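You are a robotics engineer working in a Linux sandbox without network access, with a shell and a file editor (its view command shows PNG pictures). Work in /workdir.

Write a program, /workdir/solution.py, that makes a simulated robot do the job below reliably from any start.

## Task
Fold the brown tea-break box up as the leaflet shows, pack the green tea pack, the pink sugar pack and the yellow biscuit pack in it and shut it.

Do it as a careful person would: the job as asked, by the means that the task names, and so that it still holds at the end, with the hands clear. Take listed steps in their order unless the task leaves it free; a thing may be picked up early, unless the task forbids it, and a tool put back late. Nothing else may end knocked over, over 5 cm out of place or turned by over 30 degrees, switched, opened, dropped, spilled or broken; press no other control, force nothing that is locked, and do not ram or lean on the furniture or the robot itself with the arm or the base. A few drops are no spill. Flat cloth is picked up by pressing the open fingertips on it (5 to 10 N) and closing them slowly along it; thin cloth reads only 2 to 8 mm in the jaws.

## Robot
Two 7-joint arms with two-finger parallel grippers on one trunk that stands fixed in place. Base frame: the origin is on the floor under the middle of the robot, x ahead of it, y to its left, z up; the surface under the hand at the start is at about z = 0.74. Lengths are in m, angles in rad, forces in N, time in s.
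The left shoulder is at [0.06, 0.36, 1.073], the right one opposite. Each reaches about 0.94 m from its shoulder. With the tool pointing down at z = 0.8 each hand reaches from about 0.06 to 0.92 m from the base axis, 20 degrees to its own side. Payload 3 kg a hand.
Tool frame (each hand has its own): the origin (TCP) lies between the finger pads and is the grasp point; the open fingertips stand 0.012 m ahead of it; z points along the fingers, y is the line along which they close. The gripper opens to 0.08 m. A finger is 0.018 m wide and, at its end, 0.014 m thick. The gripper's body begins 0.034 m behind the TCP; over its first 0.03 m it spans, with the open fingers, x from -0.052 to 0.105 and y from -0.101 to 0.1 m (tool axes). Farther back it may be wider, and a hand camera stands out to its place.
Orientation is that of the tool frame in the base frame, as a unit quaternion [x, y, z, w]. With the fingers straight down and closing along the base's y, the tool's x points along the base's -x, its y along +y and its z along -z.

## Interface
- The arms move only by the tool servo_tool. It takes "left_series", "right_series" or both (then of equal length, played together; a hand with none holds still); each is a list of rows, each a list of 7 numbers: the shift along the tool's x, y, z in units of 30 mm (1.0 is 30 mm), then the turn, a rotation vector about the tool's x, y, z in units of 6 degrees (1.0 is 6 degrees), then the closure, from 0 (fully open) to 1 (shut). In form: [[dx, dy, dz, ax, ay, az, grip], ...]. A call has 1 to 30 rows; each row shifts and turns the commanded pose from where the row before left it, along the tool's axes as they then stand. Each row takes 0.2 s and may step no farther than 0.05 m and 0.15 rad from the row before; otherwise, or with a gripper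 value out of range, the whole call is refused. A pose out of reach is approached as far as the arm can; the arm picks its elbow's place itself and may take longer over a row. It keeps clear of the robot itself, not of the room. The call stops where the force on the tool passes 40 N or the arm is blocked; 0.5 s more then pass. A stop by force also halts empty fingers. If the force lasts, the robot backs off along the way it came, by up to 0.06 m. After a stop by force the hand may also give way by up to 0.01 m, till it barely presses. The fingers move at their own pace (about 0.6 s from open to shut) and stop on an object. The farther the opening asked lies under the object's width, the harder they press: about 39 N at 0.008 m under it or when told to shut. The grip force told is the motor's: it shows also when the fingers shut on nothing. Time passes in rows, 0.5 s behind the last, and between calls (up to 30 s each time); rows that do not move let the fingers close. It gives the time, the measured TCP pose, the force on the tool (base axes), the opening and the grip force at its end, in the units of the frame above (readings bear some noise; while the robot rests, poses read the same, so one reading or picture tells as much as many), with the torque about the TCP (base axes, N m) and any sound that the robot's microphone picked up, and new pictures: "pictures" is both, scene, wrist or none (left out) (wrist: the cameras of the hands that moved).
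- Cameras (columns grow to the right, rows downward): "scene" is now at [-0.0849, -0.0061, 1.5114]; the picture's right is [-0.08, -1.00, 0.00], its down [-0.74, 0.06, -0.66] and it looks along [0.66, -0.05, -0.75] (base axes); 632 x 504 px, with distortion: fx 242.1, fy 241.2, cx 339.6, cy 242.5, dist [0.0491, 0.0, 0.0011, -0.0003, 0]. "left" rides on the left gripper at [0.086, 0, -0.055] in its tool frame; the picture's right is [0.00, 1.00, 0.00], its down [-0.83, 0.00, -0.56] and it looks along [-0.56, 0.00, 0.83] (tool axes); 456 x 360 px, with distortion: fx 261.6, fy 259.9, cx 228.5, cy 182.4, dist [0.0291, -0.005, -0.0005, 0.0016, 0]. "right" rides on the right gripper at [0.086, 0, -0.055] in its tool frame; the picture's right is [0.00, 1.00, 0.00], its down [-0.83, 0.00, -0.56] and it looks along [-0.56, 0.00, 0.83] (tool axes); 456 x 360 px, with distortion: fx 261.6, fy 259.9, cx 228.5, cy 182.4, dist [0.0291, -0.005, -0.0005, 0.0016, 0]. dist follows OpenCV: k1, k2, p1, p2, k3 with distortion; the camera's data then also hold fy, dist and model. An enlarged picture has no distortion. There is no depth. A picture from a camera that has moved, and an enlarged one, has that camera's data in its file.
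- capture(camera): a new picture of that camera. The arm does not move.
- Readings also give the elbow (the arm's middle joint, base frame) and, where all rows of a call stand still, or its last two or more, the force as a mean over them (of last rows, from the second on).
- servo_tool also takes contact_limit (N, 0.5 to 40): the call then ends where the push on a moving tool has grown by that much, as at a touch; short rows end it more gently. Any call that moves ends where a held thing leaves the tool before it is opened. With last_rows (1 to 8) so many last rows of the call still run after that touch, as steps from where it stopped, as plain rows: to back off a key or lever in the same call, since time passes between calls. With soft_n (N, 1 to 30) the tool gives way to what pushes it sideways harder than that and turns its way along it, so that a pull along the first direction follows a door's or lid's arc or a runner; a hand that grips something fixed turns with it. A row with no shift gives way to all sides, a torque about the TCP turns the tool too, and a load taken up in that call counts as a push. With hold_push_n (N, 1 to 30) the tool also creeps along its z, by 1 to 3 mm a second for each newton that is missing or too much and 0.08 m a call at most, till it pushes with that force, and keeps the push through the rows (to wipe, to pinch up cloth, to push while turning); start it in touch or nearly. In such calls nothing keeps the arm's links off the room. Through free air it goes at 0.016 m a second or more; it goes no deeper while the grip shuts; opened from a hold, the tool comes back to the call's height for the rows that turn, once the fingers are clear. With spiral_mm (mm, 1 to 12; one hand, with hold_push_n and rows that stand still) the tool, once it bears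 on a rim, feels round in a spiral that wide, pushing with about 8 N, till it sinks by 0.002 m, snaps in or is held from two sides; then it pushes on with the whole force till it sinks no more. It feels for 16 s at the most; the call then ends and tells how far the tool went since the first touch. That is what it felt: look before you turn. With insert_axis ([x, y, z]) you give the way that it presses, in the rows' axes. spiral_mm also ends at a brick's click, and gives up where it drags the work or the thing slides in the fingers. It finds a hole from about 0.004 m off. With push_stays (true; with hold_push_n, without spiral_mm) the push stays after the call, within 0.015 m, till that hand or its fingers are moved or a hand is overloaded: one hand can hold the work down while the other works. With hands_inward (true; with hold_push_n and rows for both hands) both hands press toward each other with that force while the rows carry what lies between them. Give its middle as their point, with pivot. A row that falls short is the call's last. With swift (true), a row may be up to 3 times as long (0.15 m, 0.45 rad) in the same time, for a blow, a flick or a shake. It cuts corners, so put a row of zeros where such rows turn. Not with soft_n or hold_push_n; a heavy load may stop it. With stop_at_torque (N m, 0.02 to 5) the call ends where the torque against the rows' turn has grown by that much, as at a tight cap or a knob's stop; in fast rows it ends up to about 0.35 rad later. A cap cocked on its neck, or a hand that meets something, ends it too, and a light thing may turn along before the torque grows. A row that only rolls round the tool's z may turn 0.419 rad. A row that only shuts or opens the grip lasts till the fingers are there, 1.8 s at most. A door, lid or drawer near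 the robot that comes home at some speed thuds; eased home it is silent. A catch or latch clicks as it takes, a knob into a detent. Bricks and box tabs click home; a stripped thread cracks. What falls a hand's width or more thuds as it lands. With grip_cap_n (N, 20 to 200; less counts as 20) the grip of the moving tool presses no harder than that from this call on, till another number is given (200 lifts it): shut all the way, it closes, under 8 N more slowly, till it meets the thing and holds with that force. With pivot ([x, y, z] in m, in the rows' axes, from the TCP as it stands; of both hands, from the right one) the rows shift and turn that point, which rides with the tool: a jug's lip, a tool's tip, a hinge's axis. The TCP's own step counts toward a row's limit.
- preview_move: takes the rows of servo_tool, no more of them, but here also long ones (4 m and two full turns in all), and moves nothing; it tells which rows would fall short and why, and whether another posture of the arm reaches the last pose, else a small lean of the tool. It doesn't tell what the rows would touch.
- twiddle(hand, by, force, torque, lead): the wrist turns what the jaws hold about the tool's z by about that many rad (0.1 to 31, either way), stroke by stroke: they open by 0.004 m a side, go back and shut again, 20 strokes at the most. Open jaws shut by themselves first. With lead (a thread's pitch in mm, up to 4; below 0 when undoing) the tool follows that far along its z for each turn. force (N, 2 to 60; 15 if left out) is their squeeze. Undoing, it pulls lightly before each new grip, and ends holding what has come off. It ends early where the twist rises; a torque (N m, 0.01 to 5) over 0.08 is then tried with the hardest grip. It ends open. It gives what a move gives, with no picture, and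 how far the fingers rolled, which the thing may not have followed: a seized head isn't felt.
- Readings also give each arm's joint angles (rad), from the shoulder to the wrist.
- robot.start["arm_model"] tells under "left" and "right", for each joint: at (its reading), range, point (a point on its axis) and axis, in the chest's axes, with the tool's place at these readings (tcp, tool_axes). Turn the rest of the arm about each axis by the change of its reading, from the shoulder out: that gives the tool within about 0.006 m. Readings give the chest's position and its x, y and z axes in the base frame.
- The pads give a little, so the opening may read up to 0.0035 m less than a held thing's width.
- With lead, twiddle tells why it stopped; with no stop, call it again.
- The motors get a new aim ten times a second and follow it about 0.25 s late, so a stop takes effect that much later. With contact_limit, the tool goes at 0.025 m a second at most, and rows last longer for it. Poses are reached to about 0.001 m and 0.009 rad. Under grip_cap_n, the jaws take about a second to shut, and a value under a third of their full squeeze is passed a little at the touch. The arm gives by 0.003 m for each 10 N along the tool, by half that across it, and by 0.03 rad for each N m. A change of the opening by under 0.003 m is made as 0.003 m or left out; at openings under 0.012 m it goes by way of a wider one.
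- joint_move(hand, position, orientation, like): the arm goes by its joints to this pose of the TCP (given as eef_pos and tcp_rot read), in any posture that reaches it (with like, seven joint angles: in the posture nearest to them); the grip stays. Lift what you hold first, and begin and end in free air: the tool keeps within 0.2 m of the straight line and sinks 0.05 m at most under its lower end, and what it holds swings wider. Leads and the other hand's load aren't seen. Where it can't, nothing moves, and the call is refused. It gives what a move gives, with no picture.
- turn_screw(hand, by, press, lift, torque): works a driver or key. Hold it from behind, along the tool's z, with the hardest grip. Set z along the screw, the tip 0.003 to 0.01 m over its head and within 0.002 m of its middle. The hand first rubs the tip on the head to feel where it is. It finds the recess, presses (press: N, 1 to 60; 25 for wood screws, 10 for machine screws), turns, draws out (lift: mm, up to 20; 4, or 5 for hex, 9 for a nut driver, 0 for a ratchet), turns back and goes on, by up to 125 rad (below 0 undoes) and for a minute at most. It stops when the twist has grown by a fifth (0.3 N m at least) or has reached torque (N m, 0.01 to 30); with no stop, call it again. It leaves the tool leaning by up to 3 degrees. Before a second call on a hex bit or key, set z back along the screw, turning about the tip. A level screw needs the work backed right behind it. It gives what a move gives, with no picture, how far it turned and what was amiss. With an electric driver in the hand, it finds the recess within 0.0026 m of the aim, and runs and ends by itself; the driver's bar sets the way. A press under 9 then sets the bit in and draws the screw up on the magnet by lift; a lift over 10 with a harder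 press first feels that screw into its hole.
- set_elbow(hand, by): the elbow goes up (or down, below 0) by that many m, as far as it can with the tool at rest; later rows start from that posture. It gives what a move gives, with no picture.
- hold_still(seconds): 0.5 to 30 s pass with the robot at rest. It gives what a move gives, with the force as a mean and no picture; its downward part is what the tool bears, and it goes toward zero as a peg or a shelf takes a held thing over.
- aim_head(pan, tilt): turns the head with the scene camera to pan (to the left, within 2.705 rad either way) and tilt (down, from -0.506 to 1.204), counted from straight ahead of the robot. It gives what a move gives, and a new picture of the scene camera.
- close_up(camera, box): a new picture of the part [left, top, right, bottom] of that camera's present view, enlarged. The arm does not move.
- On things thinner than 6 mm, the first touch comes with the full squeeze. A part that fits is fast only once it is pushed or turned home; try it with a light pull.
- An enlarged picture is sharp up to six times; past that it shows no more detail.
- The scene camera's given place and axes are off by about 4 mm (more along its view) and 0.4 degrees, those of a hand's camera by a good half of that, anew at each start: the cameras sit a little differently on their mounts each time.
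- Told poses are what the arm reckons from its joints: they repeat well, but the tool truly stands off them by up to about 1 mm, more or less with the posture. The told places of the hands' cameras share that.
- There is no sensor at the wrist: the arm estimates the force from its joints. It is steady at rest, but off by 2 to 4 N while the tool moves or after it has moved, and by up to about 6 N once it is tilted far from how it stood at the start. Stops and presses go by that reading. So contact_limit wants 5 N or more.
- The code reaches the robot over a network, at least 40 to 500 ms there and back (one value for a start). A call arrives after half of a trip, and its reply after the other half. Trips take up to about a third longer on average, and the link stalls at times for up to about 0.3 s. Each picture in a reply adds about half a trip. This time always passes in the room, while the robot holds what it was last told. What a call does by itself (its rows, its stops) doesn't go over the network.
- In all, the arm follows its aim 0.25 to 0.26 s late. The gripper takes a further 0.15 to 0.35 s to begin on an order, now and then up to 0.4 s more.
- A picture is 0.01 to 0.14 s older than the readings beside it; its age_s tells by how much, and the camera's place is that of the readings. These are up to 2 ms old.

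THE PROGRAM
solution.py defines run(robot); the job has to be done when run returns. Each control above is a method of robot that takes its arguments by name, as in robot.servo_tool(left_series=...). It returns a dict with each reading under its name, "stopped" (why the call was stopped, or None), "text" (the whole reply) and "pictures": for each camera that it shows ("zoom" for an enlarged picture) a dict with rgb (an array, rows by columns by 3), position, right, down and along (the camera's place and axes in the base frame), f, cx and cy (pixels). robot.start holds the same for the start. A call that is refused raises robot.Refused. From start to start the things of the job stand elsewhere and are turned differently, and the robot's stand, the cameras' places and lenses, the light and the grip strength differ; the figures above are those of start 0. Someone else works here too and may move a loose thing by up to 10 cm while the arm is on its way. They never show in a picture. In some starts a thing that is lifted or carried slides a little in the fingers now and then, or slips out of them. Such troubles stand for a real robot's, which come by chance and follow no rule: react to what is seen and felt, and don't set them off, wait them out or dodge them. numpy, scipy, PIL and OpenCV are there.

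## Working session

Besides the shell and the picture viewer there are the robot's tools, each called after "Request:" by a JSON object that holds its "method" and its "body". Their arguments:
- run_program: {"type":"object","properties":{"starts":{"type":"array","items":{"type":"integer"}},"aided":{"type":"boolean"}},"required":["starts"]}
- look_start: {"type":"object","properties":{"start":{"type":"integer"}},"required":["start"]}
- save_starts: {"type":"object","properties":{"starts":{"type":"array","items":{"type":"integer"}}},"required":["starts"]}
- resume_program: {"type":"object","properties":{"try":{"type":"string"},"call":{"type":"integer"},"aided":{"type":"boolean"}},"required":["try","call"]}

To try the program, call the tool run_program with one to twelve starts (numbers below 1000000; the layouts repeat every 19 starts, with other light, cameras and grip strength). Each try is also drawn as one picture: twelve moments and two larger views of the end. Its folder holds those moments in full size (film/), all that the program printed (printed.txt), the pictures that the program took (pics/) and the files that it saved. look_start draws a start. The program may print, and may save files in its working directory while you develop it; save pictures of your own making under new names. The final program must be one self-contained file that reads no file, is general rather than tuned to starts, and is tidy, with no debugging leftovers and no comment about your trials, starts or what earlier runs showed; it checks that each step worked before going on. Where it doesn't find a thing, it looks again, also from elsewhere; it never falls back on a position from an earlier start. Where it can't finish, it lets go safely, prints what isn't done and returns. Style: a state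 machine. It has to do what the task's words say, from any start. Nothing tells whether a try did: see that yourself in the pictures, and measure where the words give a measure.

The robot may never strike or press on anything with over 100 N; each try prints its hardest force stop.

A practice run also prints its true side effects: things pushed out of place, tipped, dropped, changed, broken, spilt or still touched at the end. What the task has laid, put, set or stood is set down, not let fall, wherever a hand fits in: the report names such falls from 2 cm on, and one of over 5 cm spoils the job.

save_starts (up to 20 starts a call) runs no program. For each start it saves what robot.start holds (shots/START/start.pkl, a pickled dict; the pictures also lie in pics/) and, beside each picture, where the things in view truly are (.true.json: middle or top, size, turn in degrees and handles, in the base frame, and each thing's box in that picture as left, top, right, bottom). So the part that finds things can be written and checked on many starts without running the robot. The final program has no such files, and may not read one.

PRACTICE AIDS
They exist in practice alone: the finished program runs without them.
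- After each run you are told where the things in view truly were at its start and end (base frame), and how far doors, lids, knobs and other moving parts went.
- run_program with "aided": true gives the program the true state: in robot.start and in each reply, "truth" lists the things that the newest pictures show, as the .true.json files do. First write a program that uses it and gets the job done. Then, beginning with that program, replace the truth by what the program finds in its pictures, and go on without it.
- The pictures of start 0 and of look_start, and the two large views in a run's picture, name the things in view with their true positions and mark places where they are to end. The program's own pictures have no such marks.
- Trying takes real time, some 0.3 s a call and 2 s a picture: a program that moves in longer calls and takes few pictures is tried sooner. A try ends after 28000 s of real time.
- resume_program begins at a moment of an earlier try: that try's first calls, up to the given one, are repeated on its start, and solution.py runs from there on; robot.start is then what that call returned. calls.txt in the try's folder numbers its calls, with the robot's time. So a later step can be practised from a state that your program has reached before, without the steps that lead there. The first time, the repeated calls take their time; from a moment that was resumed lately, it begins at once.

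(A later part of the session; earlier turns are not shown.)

```bash
cd /workdir; ls; cat lib.py; cat solution.py
```

```text
__pycache__
cams.pkl
earsim.py
last.sh
lay.py
lib.py
model.py
mont.py
over.py
pics
runs
shots
solution.py
start0
steps.py
t.py
t2.py
tops.py
viz.py
import numpy as np, time, pickle, cv2
from scipy.spatial.transform import Rotation as Rot, Slerp
from PIL import Image
np.set_printoptions(precision=1, suppress=True, linewidth=200)
HANDS=('left','right')
def unit(v):
    v=np.asarray(v,float); return v/np.linalg.norm(v)
def frame(z, x):
    """tool rotation with fingers along z and camera side (tool x) toward x"""
    z=unit(z); x=np.asarray(x,float); x=unit(x-z*(x@z))
    return np.column_stack([x,np.cross(z,x),z])
def rot(axis,deg):
    return Rot.from_rotvec(unit(axis)*np.radians(deg)).as_matrix()
DOWN=frame([0,0,-1],[-1,0,0])
def T(name, r):
    for t in r.get('truth', []):
        if t['name'].endswith(name): return t
class Rob:
    def __init__(s, robot):
        s.robot=robot; s.r=robot.start; s.last=robot.start
        s.grip={h: float(np.clip(1-s.r[h+'_finger_gap']/0.08,0,1)) for h in HANDS}
        for h in HANDS:
            if s.r[h+'_grip_force']>5: s.grip[h]=1.0
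        s.n=0; s.cmd={}
        s.sync()
    def sync(s,*hands):
        for h in hands or HANDS: s.cmd[h]=(s.pos(h),s.rot(h))
    def press(s,h,n,rows=6,**k):
        r=s.call('servo_tool',**{h+'_series':[[0,0,0,0,0,0,s.grip[h]]]*rows},hold_push_n=n,push_stays=True,**k); s.sync(h); return r
    def pos(s,h): return np.array(s.r[h+'_eef_pos'],float)
    def rot(s,h): return Rot.from_quat(s.r[h+'_tcp_rot']).as_matrix()
    def force(s,h): return np.array(s.r[h+'_wrist_force'],float)
    def call(s,name,**k):
        r=getattr(s.robot,name)(**k); s.n+=1; s.last=r
        if 'left_eef_pos' in r: s.r=r
        if 'heard' in r: print('  HEARD',r['heard'])
        return r
    def path(s,h,wps,v,w):
        """wps: list of (pos,rot,grip[,n]) -> dense list of poses"""
        (p,R),g=s.cmd[h],s.grip[h]; out=[]
        for wp in wps:
            p1,R1,g1=wp[:3]
            p1=p if p1 is None else np.asarray(p1,float); R1=R if R1 is None else R1; g1=g if g1 is None else g1
            rv=Rot.from_matrix(R.T@R1).as_rotvec()
            n=max(1,int(np.ceil(np.linalg.norm(p1-p)/(v*0.2)-1e-6)),int(np.ceil(np.linalg.norm(rv)/(w*0.2)-1e-6)))
            if len(wp)>3: n=max(n,wp[3])
            for i in range(1,n+1):
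                out.append((p+(p1-p)*i/n, R@Rot.from_rotvec(rv*i/n).as_matrix(), g1))
            p,R,g=p1,R1,g1
        return out
    def play(s,paths,**k):
        n=max(len(p) for p in paths.values())
        paths={h:p+[p[-1]]*(n-len(p)) for h,p in paths.items()}
        pics=k.pop('pictures',None)
        nc=int(np.ceil(n/29)); per=int(np.ceil(n/nc))
        for i in range(0,n,per):
            args={}
            for h,pa in paths.items():
                p,R=s.cmd[h]; rows=[]
                for p1,R1,g in pa[i:i+per]:
                    d=R.T@(p1-p); rv=Rot.from_matrix(R.T@R1).as_rotvec()
                    d*=min(1,0.0495/max(1e-9,np.linalg.norm(d))); rv*=min(1,0.148/max(1e-9,np.linalg.norm(rv)))
                    rows.append([*map(float,d/0.03),*map(float,rv/np.radians(6)),float(g)])
                    p=p+R@d; R=R@Rot.from_rotvec(rv).as_matrix(); s.grip[h]=g
                args[h+'_series']=rows; s.cmd[h]=(p,R)
            if pics and i+per>=n: args['pictures']=pics
            r=s.call('servo_tool',**args,**k)
            for h in paths:
                e=np.linalg.norm(s.pos(h)-s.cmd[h][0]); a=Rot.from_matrix(s.rot(h).T@s.cmd[h][1]).magnitude()
                extra=[(kk,r[kk]) for kk in r if 'short' in kk or 'reach' in kk or 'note' in kk or 'limit' in kk]
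                if (e>0.013 or a>0.1) and not r['stopped']:
                    print(f'  OFF {h} {e*1000:.0f}mm {np.degrees(a):.0f}deg', np.round(r[h+'_joint angles'],2).tolist(), r['text'].split('head pan')[-1][20:], [kk for kk in r if kk not in s.robot.start]); s.sync(h)
                elif extra: print('  ',extra)
            if r['stopped']:
                print('  STOPPED:',r['stopped'][:150]); s.sync(*paths); break
        return r
    def move(s,left=None,right=None,v=0.2,w=0.65,**k):
        paths={h:s.path(h,wp,v,w) for h,wp in (('left',left),('right',right)) if wp}
        return s.play(paths,**k)
    def go(s,h,*wps,**k):
        return s.move(**{h:list(wps)},**k)
    def zoom_at(s,cam,P,half,pic=None):
        """close-up of camera on world point P covering +-half metres"""
        c=s.cam(cam); d=np.asarray(P)-c['position']; z=d@c['along']
        x,y=d@c['right']/z,d@c['down']/z; k=1+c['dist'][0]*(x*x+y*y)
        u,v=c['cx']+c['f']*x*k,c['cy']+c['fy']*y*k
        H,W=c['rgb'].shape[:2]; hw=min(c['f']*half/z,W/2-1); hh=hw*H/W
        u=np.clip(u,hw,W-hw); v=np.clip(v,hh,H-hh)
        r=s.call('close_up',camera=cam,box=[int(u-hw),int(v-hh),int(u+hw),int(v+hh)])
        return r
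    def cam(s,cam):
        if not hasattr(s,'pics'):
            s.pics={}
            try: s.pics=pickle.load(open('/workdir/cams.pkl','rb'))
            except Exception: pass
        if cam in s.robot.start.get('pictures',{}) and s.robot.start['t']==0 and not getattr(s,'saved',0):
            s.pics=dict(s.robot.start['pictures']); s.saved=1
            try: pickle.dump(s.pics,open('/workdir/cams.pkl','wb'))
            except Exception as e: print('cannot save',e)
        c=dict(s.pics[cam])
        if cam!='scene':
            R=s.rot(cam); c['position']=s.pos(cam)+R@np.array([0.086,0,-0.055])
            c['right']=R@np.array([0,1.,0]); c['down']=R@np.array([-0.8265,0,-0.563]); c['along']=R@np.array([-0.563,0,0.8265])
        return c
def angles(r):
    ts={t['name'][20:]:t for t in r.get('truth',[]) if 'now' in t and 'tea-break' in t['name']}
    a={k:t['now'] for k,t in ts.items()}
    b=T('tea-break box',r)
    if b:
        ey=V(-sd(b['yaw']),cd(b['yaw']),0)
        for wall,sg,kids in (('back wall',1,('left back ear','right back ear')),('front wall',-1,('left front ear','right front ear'))):
            for k in kids:
                if wall not in a and k in ts:
                    ax=np.array(ts[k]['axis'])*(1 if k[0]=='l' else -1)*sg
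                    a[wall]=np.degrees(np.arctan2(ax[2],ax@ey*sg))
    return a
def V(*a): return np.array(a,float)
def sd(a): return np.sin(np.radians(a))
def cd(a): return np.cos(np.radians(a))
TABLE=0.74
class Box:
    """frame of the box: mm, X right, Y toward the lid, Z up from the table"""
    def __init__(s,x,y,yaw):
        s.o=V(x,y,TABLE); s.yaw=yaw; s.R=rot([0,0,1],yaw)
    def p(s,*a):
        return s.o+s.R@(np.array(a,float).reshape(3)/1000)
    def inv(s,P): return s.R.T@(np.asarray(P)-s.o)*1000
    def tool(s,tip,z,x,g=None,off=(0,0,12),n=None):
        """waypoint which puts tool point off (mm) at tip"""
        R=s.R@frame(z,x); w=(s.p(tip)-R@np.array(off)/1000,R,g)
        return w if n is None else w+(n,)
def truebox(r):
    b=T('tea-break box',r)
    if b is None: return None
    return Box(b['centre'][0],b['centre'][1],b['yaw'])
SH={'left':'l','right':'r','front':'F','back':'B','ear':'e','outer':'O','inner':'I','wall':'','top':'T','lid':'L','wing':'w','tuck':'Tuck','flap':''}
def short(n): return ''.join(SH.get(w,w) for w in n.split())
def report(R,B,tag='',half=0.26,at=(0,60,30),pic=True,cam=None):
    if cam: r=R.call('capture',camera=cam)
    else: r=R.zoom_at('scene',B.p(at),half) if pic else R.last
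    b=T('tea-break box',r)
    a=angles(r)
    print(f'[{R.n}] {tag}:',' '.join(f'{short(k)}={a[k]:.0f}' for k in sorted(a,key=short) if abs(a[k])>0.6), '| box',*(fm(B.inv(b['centre'])),round((b['yaw']-B.yaw+180)%360-180),b['tilt']) if b else '',hs(R,B))
def fm(v,k=0): return '('+','.join(f'{x:.{k}f}' for x in v)+')'
def hs(R,B):
    return ' '.join(f"| {h[0]}{fm(B.inv(R.pos(h)+R.rot(h)[:,2]*0.012),1)} F{fm(B.R.T@R.force(h))}"+(f" g{R.r[h+'_finger_gap']*1000:.1f}" if R.r[h+'_finger_gap']>0.0003 else '') for h in HANDS)+f" e{R.r['right_elbow'][1]:.2f}" 
def hands(R,B,tag=''):
    print(f'[{R.n}]',tag,hs(R,B))
import builtins
_log=open('log.txt','w') if __import__('os').path.exists('.link') else None
def print(*a,**k):
    if _log: builtins.print(*a,**k,file=_log,flush=True)
    else: builtins.print(*a,**k)
import sys; sys.path.insert(0,'/workdir')
from steps import *
def run(robot):
    R=Rob(robot); R.cam('scene')
    B=Box(.53,-0.05,-90)
    R.cmd['right']=loaded(B,fix(B,1,90),(0,0,-22))[:2]
    def rep(tag): report(R,B,tag,half=0.15,at=(-110,0,60))
    try:
        roll(R,B,-1,rep,a=90)
    except Stop: rep('stop')
```

```bash
cd /workdir; cat steps.py
```

```text
from lib import *
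Z=V(0,0,1)
HAND={-1:'left',1:'right'}
class Stop(Exception): pass
def ok(r):
    if r['stopped']: raise Stop(r['stopped'])
    return r
def G(gap): return 1-gap/80
def tipat(B,P,z,x,g,ox=0,oy=None):
    """waypoint with the finger tip's point (ox, lowest y edge or oy) at P"""
    Rm=frame(z,x)
    if oy is None: oy=0 if abs(Rm[2,1])<0.02 else -np.sign(Rm[2,1])*(14+40*(1-g))
    return B.tool(P,z,x,g,off=(ox,oy,12))
def press(R,h,P,top=3,depth=6.5,high=70):
    ok(R.go(h,P(high),P(top+13))); ok(R.go(h,P(top+3),v=0.04)); ok(R.go(h,P(top-depth),v=0.012))
def loaded(B,wp,F):
    """the waypoint shifted so that the arm's give presses with F (box axes)"""
    Rm=wp[1]; return (wp[0]+Rm@(V(.16,.16,.3)*(Rm.T@B.R@V(*F)))/1000,)+wp[1:]
def pin_flap(R,B,s,h,X=222,lean=30):
    P=lambda z: tipat(B,(s*X,0,z),V(-s*sd(lean),0,-cd(lean)),V(s,0,0),0,ox=9)
    press(R,h,P); return P
def jaw(B,P,z,x,gap,side,depth=0):
    """waypoint that puts the pad of the finger lying toward side at P, depth mm above its end"""
    ys=np.sign(frame(z,x)[:,1]@side)
    return B.tool(P,z,x,G(gap),off=(0,ys*gap/2,12-depth))
def back(a): return V(0,sd(a),-cd(a))
def up(wp,d): return (wp[0]+Z*d/1000,)+wp[1:]
def front_wall(R,B,s,rep):
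    """s: side of the lifting hand"""
    h=HAND[s]; o=HAND[-s]
    P=lambda z: tipat(B,(-s*20,97,z),back(-32),V(0,-1,0),0,ox=-9)
    def E(y,z,lean=3,gap=80,depth=0,X=45): return jaw(B,(s*X,y,z),back(lean),V(s,0,0),gap,V(0,-1,0),depth)
    def A(a,b,**k): return E(59-179.5*cd(a)+b,179.5*sd(a),**k)
    ok(R.move(**{o:[P(70),P(16)],h:[E(-126,70),E(-126,14)]}))
    ok(R.move(**{o:[P(6)],h:[E(-126,4)]},v=0.04)); ok(R.move(**{o:[loaded(B,P(3),(0,-4,-28))],h:[E(-126,-0.5)]},v=0.012)); hands(R,B)
    f0=R.force(h); b=2.0; log=[]
    def A(a,b,**k): return E(59-(179.5-b)*cd(a),(179.5-b)*sd(a),**k)
    for a in (0,0,2,5,9,14,20,26,32):
        ok(R.go(h,A(a,b,lean=3+0.4*a),v=np.interp(a,[0,14],[0.012,0.05])))
        n=(R.force(h)-f0)@B.R@V(0,-cd(a),sd(a)); log.append(f'{a}:{b:.1f}/{n:.1f}'); b+=np.clip((6.5-n)/4,-1,1.5)
    print(*log); rep('32')
    if angles(R.last).get('back wall',0)<20: return
    R.call('hold_still',seconds=4)
    b-=2.5
    ok(R.go(h,A(24,b,lean=16),A(17,b-3,lean=18),A(12,-16,lean=20),A(9,-12,lean=20,depth=20),v=0.08)); rep('rest')
    ok(R.go(h,A(9,b,lean=20,depth=20),v=0.03))
    ok(R.go(h,A(16,b,lean=20,depth=21),A(24,b,lean=20,depth=22),A(32,b,lean=21,depth=24),A(39,b,lean=22,depth=25),v=0.05)); rep('39')
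    K=lambda g: A(39,b,lean=22,gap=g,depth=25)
    ok(R.go(h,*[K(g)+(1,) for g in (72,64,56,48,40,32,24,16,8,0)],K(0)+(3,))); rep('closed')
    if R.r[h+'_finger_gap']<0.0005: return
    ok(R.go(o,P(10),v=0.02)); ok(R.go(o,P(70),(B.p(-s*240,40,200),DOWN,0))); rep('unpinned')
    def D(t,a):
        w=wallgrip(B,s,45,a,50,1); return (w[0]+B.R@V(0,118*(1-cd(t)),118*sd(t))/1000,)+w[1:]
    ok(R.go(h,D(30,72),D(23,80),D(15,88),D(4,90),v=0.08)); rep('down')
    R.go(h,up(D(0,90),-6),contact_limit=6); rep('touch')
def wallgrip(B,s,X,a,r,g,lean=0,hand=None):
    """TCP on the front wall's mid plane at angle a, r from the hinge"""
    Rw=rot([-1,0,0],a-90); Rh=rot([-1,0,0],(a if hand is None else hand)-90)
    return B.tool(V(X,-59,1.5)+Rw@V(0,0,r),Rh@V(-s*sd(lean),0,-cd(lean)),Rh@V(s,0,0),g,off=(0,0,0))
def set_front(R,B,B2,s,X,r,rep):
    h=HAND[s]
    W=lambda Bx,a,g=1,d=0: up(wallgrip(Bx,s,X,a,r,g),d)
    ok(R.go(h,W(B,90,d=0.5),W(B2,90,d=0.5),v=0.08,w=0.4)); rep('dragged',B2)
    ok(R.go(h,W(B2,100),W(B2,110),W(B2,120),v=0.08,w=0.4)); rep('120',B2)
    R.call('hold_still',seconds=7); rep('held',B2)
    ok(R.go(h,W(B2,105),W(B2,90),W(B2,75),W(B2,75,G(30))+(4,),W(B2,80,G(30),70),v=0.1)); rep('released',B2)
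def back_wall(R,B,s,a0,rep,top=143):
    h=HAND[s]
    n=unit([s*0.34,0.94,0]); t=V(n[1],-n[0],0)*s
    def E(a,b,dz=0):
        r=np.interp(a,[50,90],[158.5,145]); z=-sd(22)*t-cd(22)*Z
        return B.tool(V(s*120,59+r*cd(a)+1.5*sd(a),1.0+r*sd(a)+dz)-b*n,z,t,1,off=(9,s*14,12))
    P=lambda z: tipat(B,(-s*222,0,z),V(s*sd(15),0,-cd(15)),V(-s,0,0),0,ox=9)
    o=HAND[-s]
    ok(R.move(**{o:[P(70),P(16)],h:[up(E(a0,-14),110),E(a0,-14,-12)]})); ok(R.go(o,P(6),v=0.04)); ok(R.go(o,loaded(B,P(3),(0,0,-22)),v=0.012))
    ok(R.go(h,E(a0,3,-12),v=0.03)); rep('in')
    ok(R.go(h,*[E(a,3,-12) for a in (a0+8,30,40)],v=0.06)); rep('40')
    ok(R.go(h,*[E(a,3,-12*(a<65)) for a in range(50,top,10)],E(top,3),v=0.12)); rep('top')
    R.call('hold_still',seconds=8); rep('held')
    ok(R.go(h,*[E(a,3) for a in range(top-10,80,-10)],E(70,0),v=0.2)); rep('released')
def worker(B,s,P,out,bk,gap,oy=7,oz=12,ox=0,yaw=0):
    """inner finger's point (oy from its pad, oz along it) at P"""
    Rm=rot(Z,s*yaw)@rot([1,0,0],bk)@rot([0,1,0],s*out)@frame(-Z,V(0,-1,0))
    return B.tool(P,Rm[:,2],Rm[:,0],G(gap),off=(ox,s*(gap/2+oy),oz))
def earpt(s,e,wall,phi,ra,r=38):
    """e=-1 front, +1 back"""
    a=V(0,e*cd(wall),sd(wall)); n=V(0,-e*sd(wall),cd(wall))
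    return V(s*100,e*59,1.5)+ra*a+r*(cd(phi)*V(s,0,0)+sd(phi)*n)
def shift(wp,B,*d): return (wp[0]+B.R@V(*d)/1000,)+wp[1:]
def along(wp,d): return (wp[0]+wp[1][:,2]*d/1000,)+wp[1:]
def here(R,h,g=None): return (R.cmd[h][0],R.cmd[h][1],g)
def fix(B,s,a,g=1,r=46.5,X=68): return wallgrip(B,s,s*X,a,r,g,lean=10)
def take_front(R,B,s,a=68):
    h=HAND[s]
    ok(R.go(h,along(fix(B,s,a,G(40)),-60))); ok(R.go(h,fix(B,s,a,G(40)),v=0.08)); ok(R.go(h,fix(B,s,a)+(6,)))
BACK_EAR=[(-10,84,56,33,36),(-10,78,38,33,36),(-8,60,38,33,36),(4,52,38,33,26),(22,48,37,33,12),(45,44,36,34,0),(70,41,36,35,0),(100,40,36,36,4),(126,40,36,36,8),(139,46,36,36,10)]
FRONT_EAR=[(-34,46,90,10,0),(-34,46,34,10,0),(-15,42,34,10,0),(15,38,34,8,0),(45,38,34,5,0),(75,38,34,0,0),(100,38,34,0,0),(120,38,34,0,0),(131,40,34,0,0)]
def ear(R,B,s,e,wall,rep,hold=5):
    h=HAND[s]
    W=[worker(B,s,earpt(s,e,wall,p,ra,r),0,bk,80,yaw=y) for p,r,ra,bk,y in (FRONT_EAR if e<0 else BACK_EAR)]
    ok(R.go(h,W[0])); ok(R.go(h,*W[1:3],v=0.1)); rep('at ear')
    ok(R.go(h,*W[3:],v=0.08,w=0.5)); rep('top')
    R.call('hold_still',seconds=hold)
    ok(R.go(h,W[-2],W[-3],W[-4],W[-5],shift(W[-5],B,s*50,-10,50),v=0.15)); rep('released')
def nudge(R,B,s,rep):
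    h=HAND[s]
    N=lambda y,z: worker(B,s,V(s*108,y,z),0,25,0,oy=0)
    ok(R.go(h,N(14,85))); ok(R.go(h,N(20,62),N(18,50),v=0.05)); rep('nudged')
    ok(R.go(h,N(20,62),v=0.03)); ok(R.go(h,N(10,90))); rep('left')
def roll(R,B,s,rep,Yc=-30,a=80):
    h=HAND[s]; o=HAND[-s]; gap=42
    def W(x,z,out=0,gap=gap,oy=14): return worker(B,s,V(s*x,Yc,z),out,0,gap,oy=oy)
    ok(R.move(**{h:[W(243,70),W(243,20)]})); ok(R.move(**{h:[W(243,4)],o:[up(fix(B,-s,a+3),22)]},v=0.05)); rep('tilted')
    f0=R.force(h); x=236; log=[]
    for i in range(8):
        ok(R.go(h,W(x,4),v=0.02)); n=(R.force(h)-f0)@B.R@V(s,0,0); log.append(f'{x:.1f}/{n:.1f}')
        if n>3.5: break
        x-=1.5
    print(*log)
    ok(R.move(**{h:[W(x-1,4),W(x-2.5,4)],o:[up(fix(B,-s,a+2),11),loaded(B,fix(B,-s,a),(0,0,-15))]},v=0.03)); rep('down')
    ok(R.go(h,W(x-6,14),W(x-13,30),W(205,56),v=0.05)); rep('lead')
    ok(R.go(h,W(180,82),W(150,98),W(125,104),v=0.06)); rep('up')
    ok(R.move(**{o:[fix(B,-s,(a+90)/2),loaded(B,fix(B,-s,90),(0,0,-15))],h:[W(116,105),W(110,106)]},v=0.05)); rep('F90')
    def C(b,r=38,**k): return W(102+r*cd(b),68+r*sd(b),**k)
    ok(R.go(h,C(90),C(105),C(120),C(135),v=0.06)); rep('135')
    def S(x,z,gap): return worker(B,s,V(s*(x-gap/2),Yc,z),0,0,gap,oy=0)
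    ok(R.go(h,S(100,90,42),S(86,84,42),v=0.04)); rep('a')
    ok(R.go(h,S(87,76,50),S(87,60,50),v=0.03)); rep('60')
    ok(R.go(h,S(87,24,50),v=0.04)); rep('24')
    ok(R.go(h,S(89,24,34)+(3,),S(93,24,26)+(2,),S(96,24,18)+(2,),S(100,24,0)+(6,))); rep('0')
    for z in (18,15,13,11):
        r=ok(R.go(h,S(100,z,0),v=0.012)); rep(z)
        if 'heard' in r or R.force(h)[2]>31: break
    ok(R.go(h,S(100,22,0),v=0.03)); ok(R.go(h,S(100,24,30)+(4,),S(100,90,30))); rep('open')
def leave_front(R,B,s,a):
    h=HAND[s]
    ok(R.go(h,fix(B,s,a),v=0.03)); ok(R.go(h,fix(B,s,a,G(30))+(4,),along(fix(B,s,a,G(30)),-70),side(B,s)))
def behind(B,s,Y,Zt=30,X=128,lean=30):
    """open hand, y along Y, front finger's outer face at Y"""
    return B.tool(V(s*X,Y,Zt),V(-s*sd(lean),0,-cd(lean)),V(s,0,0),0,off=(0,s*54,12))
def prepush(R,B,s,rep):
    h=HAND[s]
    ok(R.go(h,behind(B,s,125,100,175),behind(B,s,125,45,140))); ok(R.go(h,behind(B,s,120),behind(B,s,42),v=0.08)); rep('pushed')
    R.call('hold_still',seconds=4)
    ok(R.go(h,behind(B,s,65),behind(B,s,65,45,175),v=0.1)); rep('back')
def side(B,s,Y=-59): return B.tool(V(s*215,Y,115),V(-s*sd(15),0,-cd(15)),V(s,0,0),0)
def home(B,s): return B.tool(V(s*230,-40,115),-Z,V(0,-1,0),0)
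def drag(R,B,B2,s,a):
    h=HAND[s]
    ok(R.go(h,up(fix(B,s,a),1),up(fix(B2,s,a),1),v=0.08,w=0.3)); ok(R.go(h,loaded(B2,fix(B2,s,a),(0,0,-22)),v=0.015))
def apex(L): return V(0,59-114.5*sd(L),64.5+114.5*cd(L))
def tuckgrip(B,s,L,beta,g=1,a=42,X=55,lean=8):
    d=V(0,-sd(beta),cd(beta)); Rh=rot([1,0,0],beta)
    return B.tool(apex(L)+a*d+V(s*X,0,0),Rh@V(-s*sd(lean),0,-cd(lean)),V(s,0,0),g,off=(0,0,0))
def wingpt(s,phi,r,Zt): return V(s*(92+r*cd(phi)),59-r*sd(phi),Zt)
WING_RAKE=[(-20,84,122,25,20),(-22,62,122,25,20),(-10,50,122,28,20),(20,46,122,32,10),(45,44,122,34,0),(70,41,122,35,0),(100,40,122,36,4),(126,40,122,36,8),(139,46,122,36,10)]
def wing_path(B,s): return [worker(B,s,wingpt(s,p,r,z),0,bk,80,yaw=y) for p,r,z,bk,y in WING_RAKE]
```

```bash
cd /workdir; cat model.py; cat t.py; cat last.sh; cat mont.py
```

```text
"""kinematics + rough clearance model (development only)"""
import numpy as np, pickle
from scipy.spatial.transform import Rotation as Rot
from lib import V, rot, frame, unit, sd, cd, Box, DOWN
_st=pickle.load(open('/workdir/shots/0/start.pkl','rb')); AM=_st['arm_model']; CH=np.array([0,0,1.073])
def rodr(a,t):
    K=np.array([[0,-a[2],a[1]],[a[2],0,-a[0]],[-a[1],a[0],0]]); return np.eye(3)+np.sin(t)*K+(1-np.cos(t))*K@K
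class Arm:
    def __init__(s,h):
        m=AM[h]; s.h=h; s.ey=None; s.q0=np.array(m['at']); s.lim=np.array(m['range']); s.P=np.array(m['point'])+CH; s.A=np.array([unit(a) for a in m['axis']])
        s.tcp=np.array(m['tcp'])+CH; s.R0=Rot.from_matrix(np.array(m['tool_axes']).T).as_matrix()
    def fk(s,q):
        R=np.eye(3); t=np.zeros(3); P=[];A=[]
        for i in range(7):
            P.append(R@s.P[i]+t); A.append(R@s.A[i])
            Ri=rodr(s.A[i],q[i]-s.q0[i]); t=t+R@(s.P[i]-Ri@s.P[i]); R=R@Ri
        return R@s.tcp+t, R@s.R0, np.array(P), np.array(A)
    def ik(s,p,R,q,it=60,null=0.05):
        q=q.copy(); mid=s.lim.mean(1); half=(s.lim[:,1]-s.lim[:,0])/2
        for k in range(it):
            p0,R0,P,A=s.fk(q); e=np.r_[p-p0,0.3*Rot.from_matrix(R@R0.T).as_rotvec()]
            J=np.vstack([np.cross(A,p0-P).T,0.3*A.T]); err=np.linalg.norm(e)
            if err<2e-4 and k>3: break
            Ji=J.T@np.linalg.inv(J@J.T+1e-4*np.eye(6))
            u=(q-mid)/half; g=-null*(u**7*4+0.3*(q-s.q0)/half)
            if s.ey is not None:
                Je=np.r_[np.cross(A[:3],P[3]-P[:3])[:,1],0,0,0,0]; g=-null*u**7*2+Je*(s.ey-P[3][1])*14
            dq=Ji@e+(np.eye(7)-Ji@J)@g*(k<it-8); dq*=min(1,0.3/max(1e-9,abs(dq).max()))
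            q=np.clip(q+dq,s.lim[:,0]+0.02,s.lim[:,1]-0.02)
        return q,err
    def margin(s,q): return np.minimum(q-s.lim[:,0],s.lim[:,1]-q)
    def spheres(s,q):
        p,R,P,A=s.fk(q); out=[]
        def cap(a,b,r,n): out.extend([(*(a+(b-a)*t),r) for t in np.linspace(0,1,n)])
        z=R[:,2]
        cap(p-z*0.135,p-z*0.235,0.047,4)
        cap(P[5]-A[5]*0.03,P[5]+A[5]*0.03,0.055,3); cap(P[5],p-z*0.207,0.05,3)
        sg=SIDE[s.h]
        cap(P[5]+A[5]*0.06*sg,P[5]+A[5]*0.085*sg,0.045,2)
        cap(P[5]+A[5]*0.085*sg,P[5]+A[5]*0.06*sg-A[4]*FORE[s.h]*0.16,0.035,5)
        cap(P[5]-A[4]*FORE[s.h]*0.19,P[5]-A[4]*FORE[s.h]*0.36,0.06,4)
        cap(P[3]-A[3]*0.05,P[3]+A[3]*0.05,0.065,3); cap(P[1],P[2],0.065,6)
        return np.array(out)
ARMS={h:Arm(h) for h in ('left','right')}
FORE={h:np.sign(a.A[4]@(a.P[5]-a.P[3])) for h,a in ARMS.items()}
SIDE={h:np.sign(a.A[5][1])*(1 if h=='right' else -1) for h,a in ARMS.items()}
def _box(x0,x1,y0,y1,z0,z1,st=5):
    ax=[np.linspace(a,b,max(2,int(abs(b-a)/st)+1)) for a,b in ((x0,x1),(y0,y1),(z0,z1))]
    G=np.stack(np.meshgrid(*ax,indexing='ij'),-1); m=np.ones(G.shape[:3],bool); m[1:-1,1:-1,1:-1]=False
    return G[m]
def _body():
    b=_box(-1,1,-101,101,-34,-104,6); b=np.vstack([b,_box(-1,1,-101,101,-34,-36,6)*[0.5,1,1]])
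    b[:,0]*=np.interp(-b[:,2],[34,104],[19,26])
    c=_box(-12,12,-13,13,-14,14); c=c@rot([0,1,0],-34).T+[93,0,-62]
    st=np.vstack([_box(-5,5,-5,5,-5,5,10)+V(25,0,-85)+(V(85,0,-62)-V(25,0,-85))*t for t in np.linspace(0,1,10)])
    return {'body':b,'cw':_box(-52,-30,-25,25,-48,-85),'cam':np.vstack([c,st])}
BODY=_body()
def hand_parts(gap):
    t=_box(-9,9,0,14,-7,12,3); f=_box(-10.5,10.5,0,1,-7,-34,3)
    f[:,1]=np.where(f[:,1]>0.5,np.interp(-f[:,2],[7,28],[14,26]),np.interp(-f[:,2],[7,28],[8,18]))
    def two(a): a=a+[0,gap/2,0]; return np.vstack([a,a*[1,-1,1]])
    return dict(BODY,tip=two(t),flare=two(f))
# ---- box panels: name -> (parent, hinge point, axis, polygon)
def _mir(p): return [(-x,y) for x,y in p]
EAR=[(100,61),(150,61),(153,65),(153,103),(130,117),(100,118.5)]
WING=[(92,124),(103,127),(115,135),(130,151),(145.5,171),(145.5,208),(92,227)]
PAN={'base':(None,None,None,[(-103.3,-59),(103.3,-59),(103.3,59),(-103.3,59)]),
 'F':('base',(0,-59),(-1,0),[(-100,-59),(-100,-120.5),(100,-120.5),(100,-59)]),
 'B':('base',(0,59),(1,0),[(-100,59),(100,59),(100,120.5),(-100,120.5)]),
 'L':('B',(0,122),(1,0),[(-92,122),(92,122),(92,236.5),(-92,236.5)]),
 'Tuck':('L',(0,236.5),(1,0),[(-88,236.5),(88,236.5),(88,275),(75,292.6),(-75,292.6),(-88,275)])}
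for k,sg in (('r',1),('l',-1)):
    m=(lambda p:p) if sg>0 else _mir
    PAN[k+'O']=('base',(sg*103.3,0),(0,-sg),m([(103.3,-59.5),(166.3,-59.5),(166.3,59.5),(103.3,59.5)]))
    PAN[k+'T']=(k+'O',(sg*166.3,0),(0,-sg),m([(166.3,-55.5),(173.1,-55.5),(173.1,55.5),(166.3,55.5)]))
    PAN[k+'I']=(k+'T',(sg*173.1,0),(0,-sg),m([(173.1,-55.5),(232.5,-52.5),(232.5,52.5),(173.1,55.5)]))
    PAN[k+'Be']=('B',(sg*100,0),(0,-sg),m(EAR)); PAN[k+'Fe']=('F',(sg*100,0),(0,-sg),m([(x,-y) for x,y in EAR]))
    PAN[k+'Lw']=('L',(sg*92,0),(0,-sg),m(WING))
def panel_frames(ang):
    Fr={}
    for n,(par,pt,ax,poly) in PAN.items():
        if par is None: Ri=rot([-1,0,0],ang.get('tilt',0)); Fr[n]=(Ri,V(0,59,1.5)-Ri@V(0,59,1.5)); continue
        R,t=Fr[par]; Ri=rot([*ax,0],ang.get(n,0)); P=V(*pt,1.5); Fr[n]=(R@Ri,t+R@(P-Ri@P))
    return Fr
def poly_dist(Q,poly):
    poly=np.array(poly,float); a=poly; b=np.roll(poly,-1,0); e=b-a
    d=Q[:,None,:2]-a; t=np.clip((d*e).sum(-1)/(e*e).sum(-1),0,1); dist=np.linalg.norm(d-t[...,None]*e,axis=-1).min(1)
    cr=e[:,0]*d[...,1]-e[:,1]*d[...,0]; inside=(cr>=0).all(1)|(cr<=0).all(1)
    return np.hypot(np.where(inside,0,dist),Q[:,2]-1.5)-1.5
class World:
    def __init__(s,B,q=None):
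        s.B=B; s.q=q or {h:a.q0.copy() for h,a in ARMS.items()}; s.gap={'left':0,'right':0}; s.err={}
    def set(s,h,wp,steps=6):
        a=ARMS[h]; p0,R0,_,_=a.fk(s.q[h]); rv=Rot.from_matrix(R0.T@wp[1]).as_rotvec()
        n=max(1,int(np.linalg.norm(rv)/0.25),int(np.linalg.norm(wp[0]-p0)/0.06))
        for i in range(1,n+1):
            s.q[h],s.err[h]=a.ik(p0+(wp[0]-p0)*i/n,R0@Rot.from_rotvec(rv*i/n).as_matrix(),s.q[h],it=25)
        if wp[2] is not None: s.gap[h]=80*(1-wp[2])
    def cloud(s,h):
        p,R,_,_=ARMS[h].fk(s.q[h]); out={}
        for k,P in hand_parts(s.gap[h]).items(): out[k]=np.c_[((p+P@R.T/1000)-s.B.o)@s.B.R*1000,np.zeros(len(P))]
        S=ARMS[h].spheres(s.q[h]); out['arm']=np.c_[(S[:,:3]-s.B.o)@s.B.R*1000,S[:,3]*1000]
        return out
    def check(s,ang,hands=('left','right'),lim=12):
        from scipy.spatial import cKDTree
        Fr=panel_frames(ang); C={h:s.cloud(h) for h in hands}; res={}
        for h in hands:
            for k,P in C[h].items():
                if k!='tip': res[f'{h[0]}.{k}-table']=(P[:,2]-P[:,3]).min()
                for n,(R,t) in Fr.items(): res[f'{h[0]}.{k}-{n}']=(poly_dist((P[:,:3]-t)@R,PAN[n][3])-P[:,3]).min()
        out={k:v for k,v in res.items() if v<(lim if '.tip' not in k else 3)}
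        if len(hands)==2:
            best=(1e9,'')
            for k,P in C['left'].items():
                for j,Q in C['right'].items():
                    if k=='arm' or j=='arm': d=(np.linalg.norm(P[:,None,:3]-Q[None,:,:3],axis=-1)-P[:,None,3]-Q[None,:,3]).min()
                    else: d=cKDTree(P[:,:3]).query(Q[:,:3])[0].min()
                    if k=='arm' and j=='arm': out['AA']=d
                    else: best=min(best,(d,f'LR.{k}-{j}'))
            if best[0]<30: out[best[1]]=best[0]
        for h in hands:
            m=ARMS[h].margin(s.q[h]); 
            if m.min()<0.25: out[f'{h[0]}.j{m.argmin()+1}']=np.degrees(m.min())
            S=ARMS[h].spheres(s.q[h]); wy=(S[:,1]-S[:,3]).min()+0.58
            if wy<0.08: out['wall']=wy*1000
            if s.err.get(h,0)>1e-3: out[f'{h[0]}.IKERR']=s.err[h]*1000
        return out
    def draw(s,ang,hands=('left','right'),sc=1.0,size=420):
        import cv2
        Fr=panel_frames(ang); ims=[]
        for ex,ey,c in (((1,0,0),(0,1,0),(0,40,0)),((1,0,0),(0,0,1),(0,0,150)),((0,1,0),(0,0,1),(0,40,150))):
            im=np.full((size,size,3),255,np.uint8); M=np.array([ex,np.negative(ey)],float)*sc*size/520
            f=lambda P:((P-c)@M.T+size/2).round().astype(np.int32)
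            for h in hands:
                col=(220,60,60) if h=='right' else (60,60,220)
                for k,P in s.cloud(h).items():
                    for (u,v),r in zip(f(P[:,:3]),P[:,3]): cv2.circle(im,(int(u),int(v)),int(r*sc*size/520),col if k!='arm' else tuple(int(160+x/3) for x in col),1 if r else -1)
            for n,(R,t) in Fr.items():
                P=np.c_[np.array(PAN[n][3]),np.full(len(PAN[n][3]),1.5)]@R.T+t; cv2.polylines(im,[f(P)],True,(120,70,0),1,cv2.LINE_AA)
            ims.append(im)
        return np.hstack(ims)
def show(d): return ' '.join(f'{k}={v:.0f}' for k,v in d.items())
from model import *
from steps import *
np.set_printoptions(precision=2)
ER=dict(F=90,B=90,rO=90,rT=90,rI=90,lO=90,lT=90,lI=90,rFe=90,lFe=90,rBe=90,lBe=90)
for bx,by in ((.53,0),):
  B=Box(bx,by,-90); W=World(B); W.set('left',tuckgrip(B,-1,0,0))
  for wp,(p,*_) in zip(wing_path(B,1),WING_RAKE):
    W.set('right',wp); print(p,show(W.check(dict(ER,rLw=max(0,p+10)))),W.q['right'][5].round(2))
  W.set('right',home(B,1))
  for L,b in ((0,0),(-15,25),(-30,50),(-45,68),(-20,70),(12,72)):
    W.set('left',tuckgrip(B,-1,L,b)); print(L,b,show(W.check(dict(ER,rLw=88,lLw=88,L=L,Tuck=b-L))),W.q['left'].round(2))
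#!/bin/bash
# last.sh [cols width ids...]: log of the newest run, and a montage
d=$(ls -d /workdir/runs/* | tail -1); echo $d; cat $d/log.txt; n=$(basename $d | cut -c1-3)
if [ -n "$1" ]; then python3 /workdir/mont.py $((10#$n)) "$@"; fi
#!/usr/bin/env python3
"""mont.py run [cols] [width] [ids...] -> /tmp/m.png"""
import sys, glob, os
from PIL import Image, ImageDraw
run=sys.argv[1]
d=sorted(glob.glob(f'/workdir/runs/{int(run):03d}_*'))[0]
cols=int(sys.argv[2]) if len(sys.argv)>2 else 3
w=int(sys.argv[3]) if len(sys.argv)>3 else 500
fs=[f for f in sorted(glob.glob(d+'/pics/*.png')) if not os.path.basename(f).startswith('000')]
if len(sys.argv)>4:
    sel=[]
    for a in sys.argv[4:]:
        if ':' in a:
            i,j=a.split(':'); sel+=fs[int(i) if i else None:int(j) if j else None]
        else: sel.append(fs[int(a)])
    fs=sel
if not fs: print("no pictures"); sys.exit()
h=int(w*0.795); rows=(len(fs)+cols-1)//cols
W=Image.new('RGB',(cols*w,rows*h))
for i,f in enumerate(fs):
    im=Image.open(f).convert('RGB').resize((w,h),Image.LANCZOS)
    ImageDraw.Draw(im).text((3,3),os.path.basename(f)[:-4],fill=(255,255,0))
    W.paste(im,((i%cols)*w,(i//cols)*h))
W.save('/tmp/m.png'); print(len(fs),W.size)
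```

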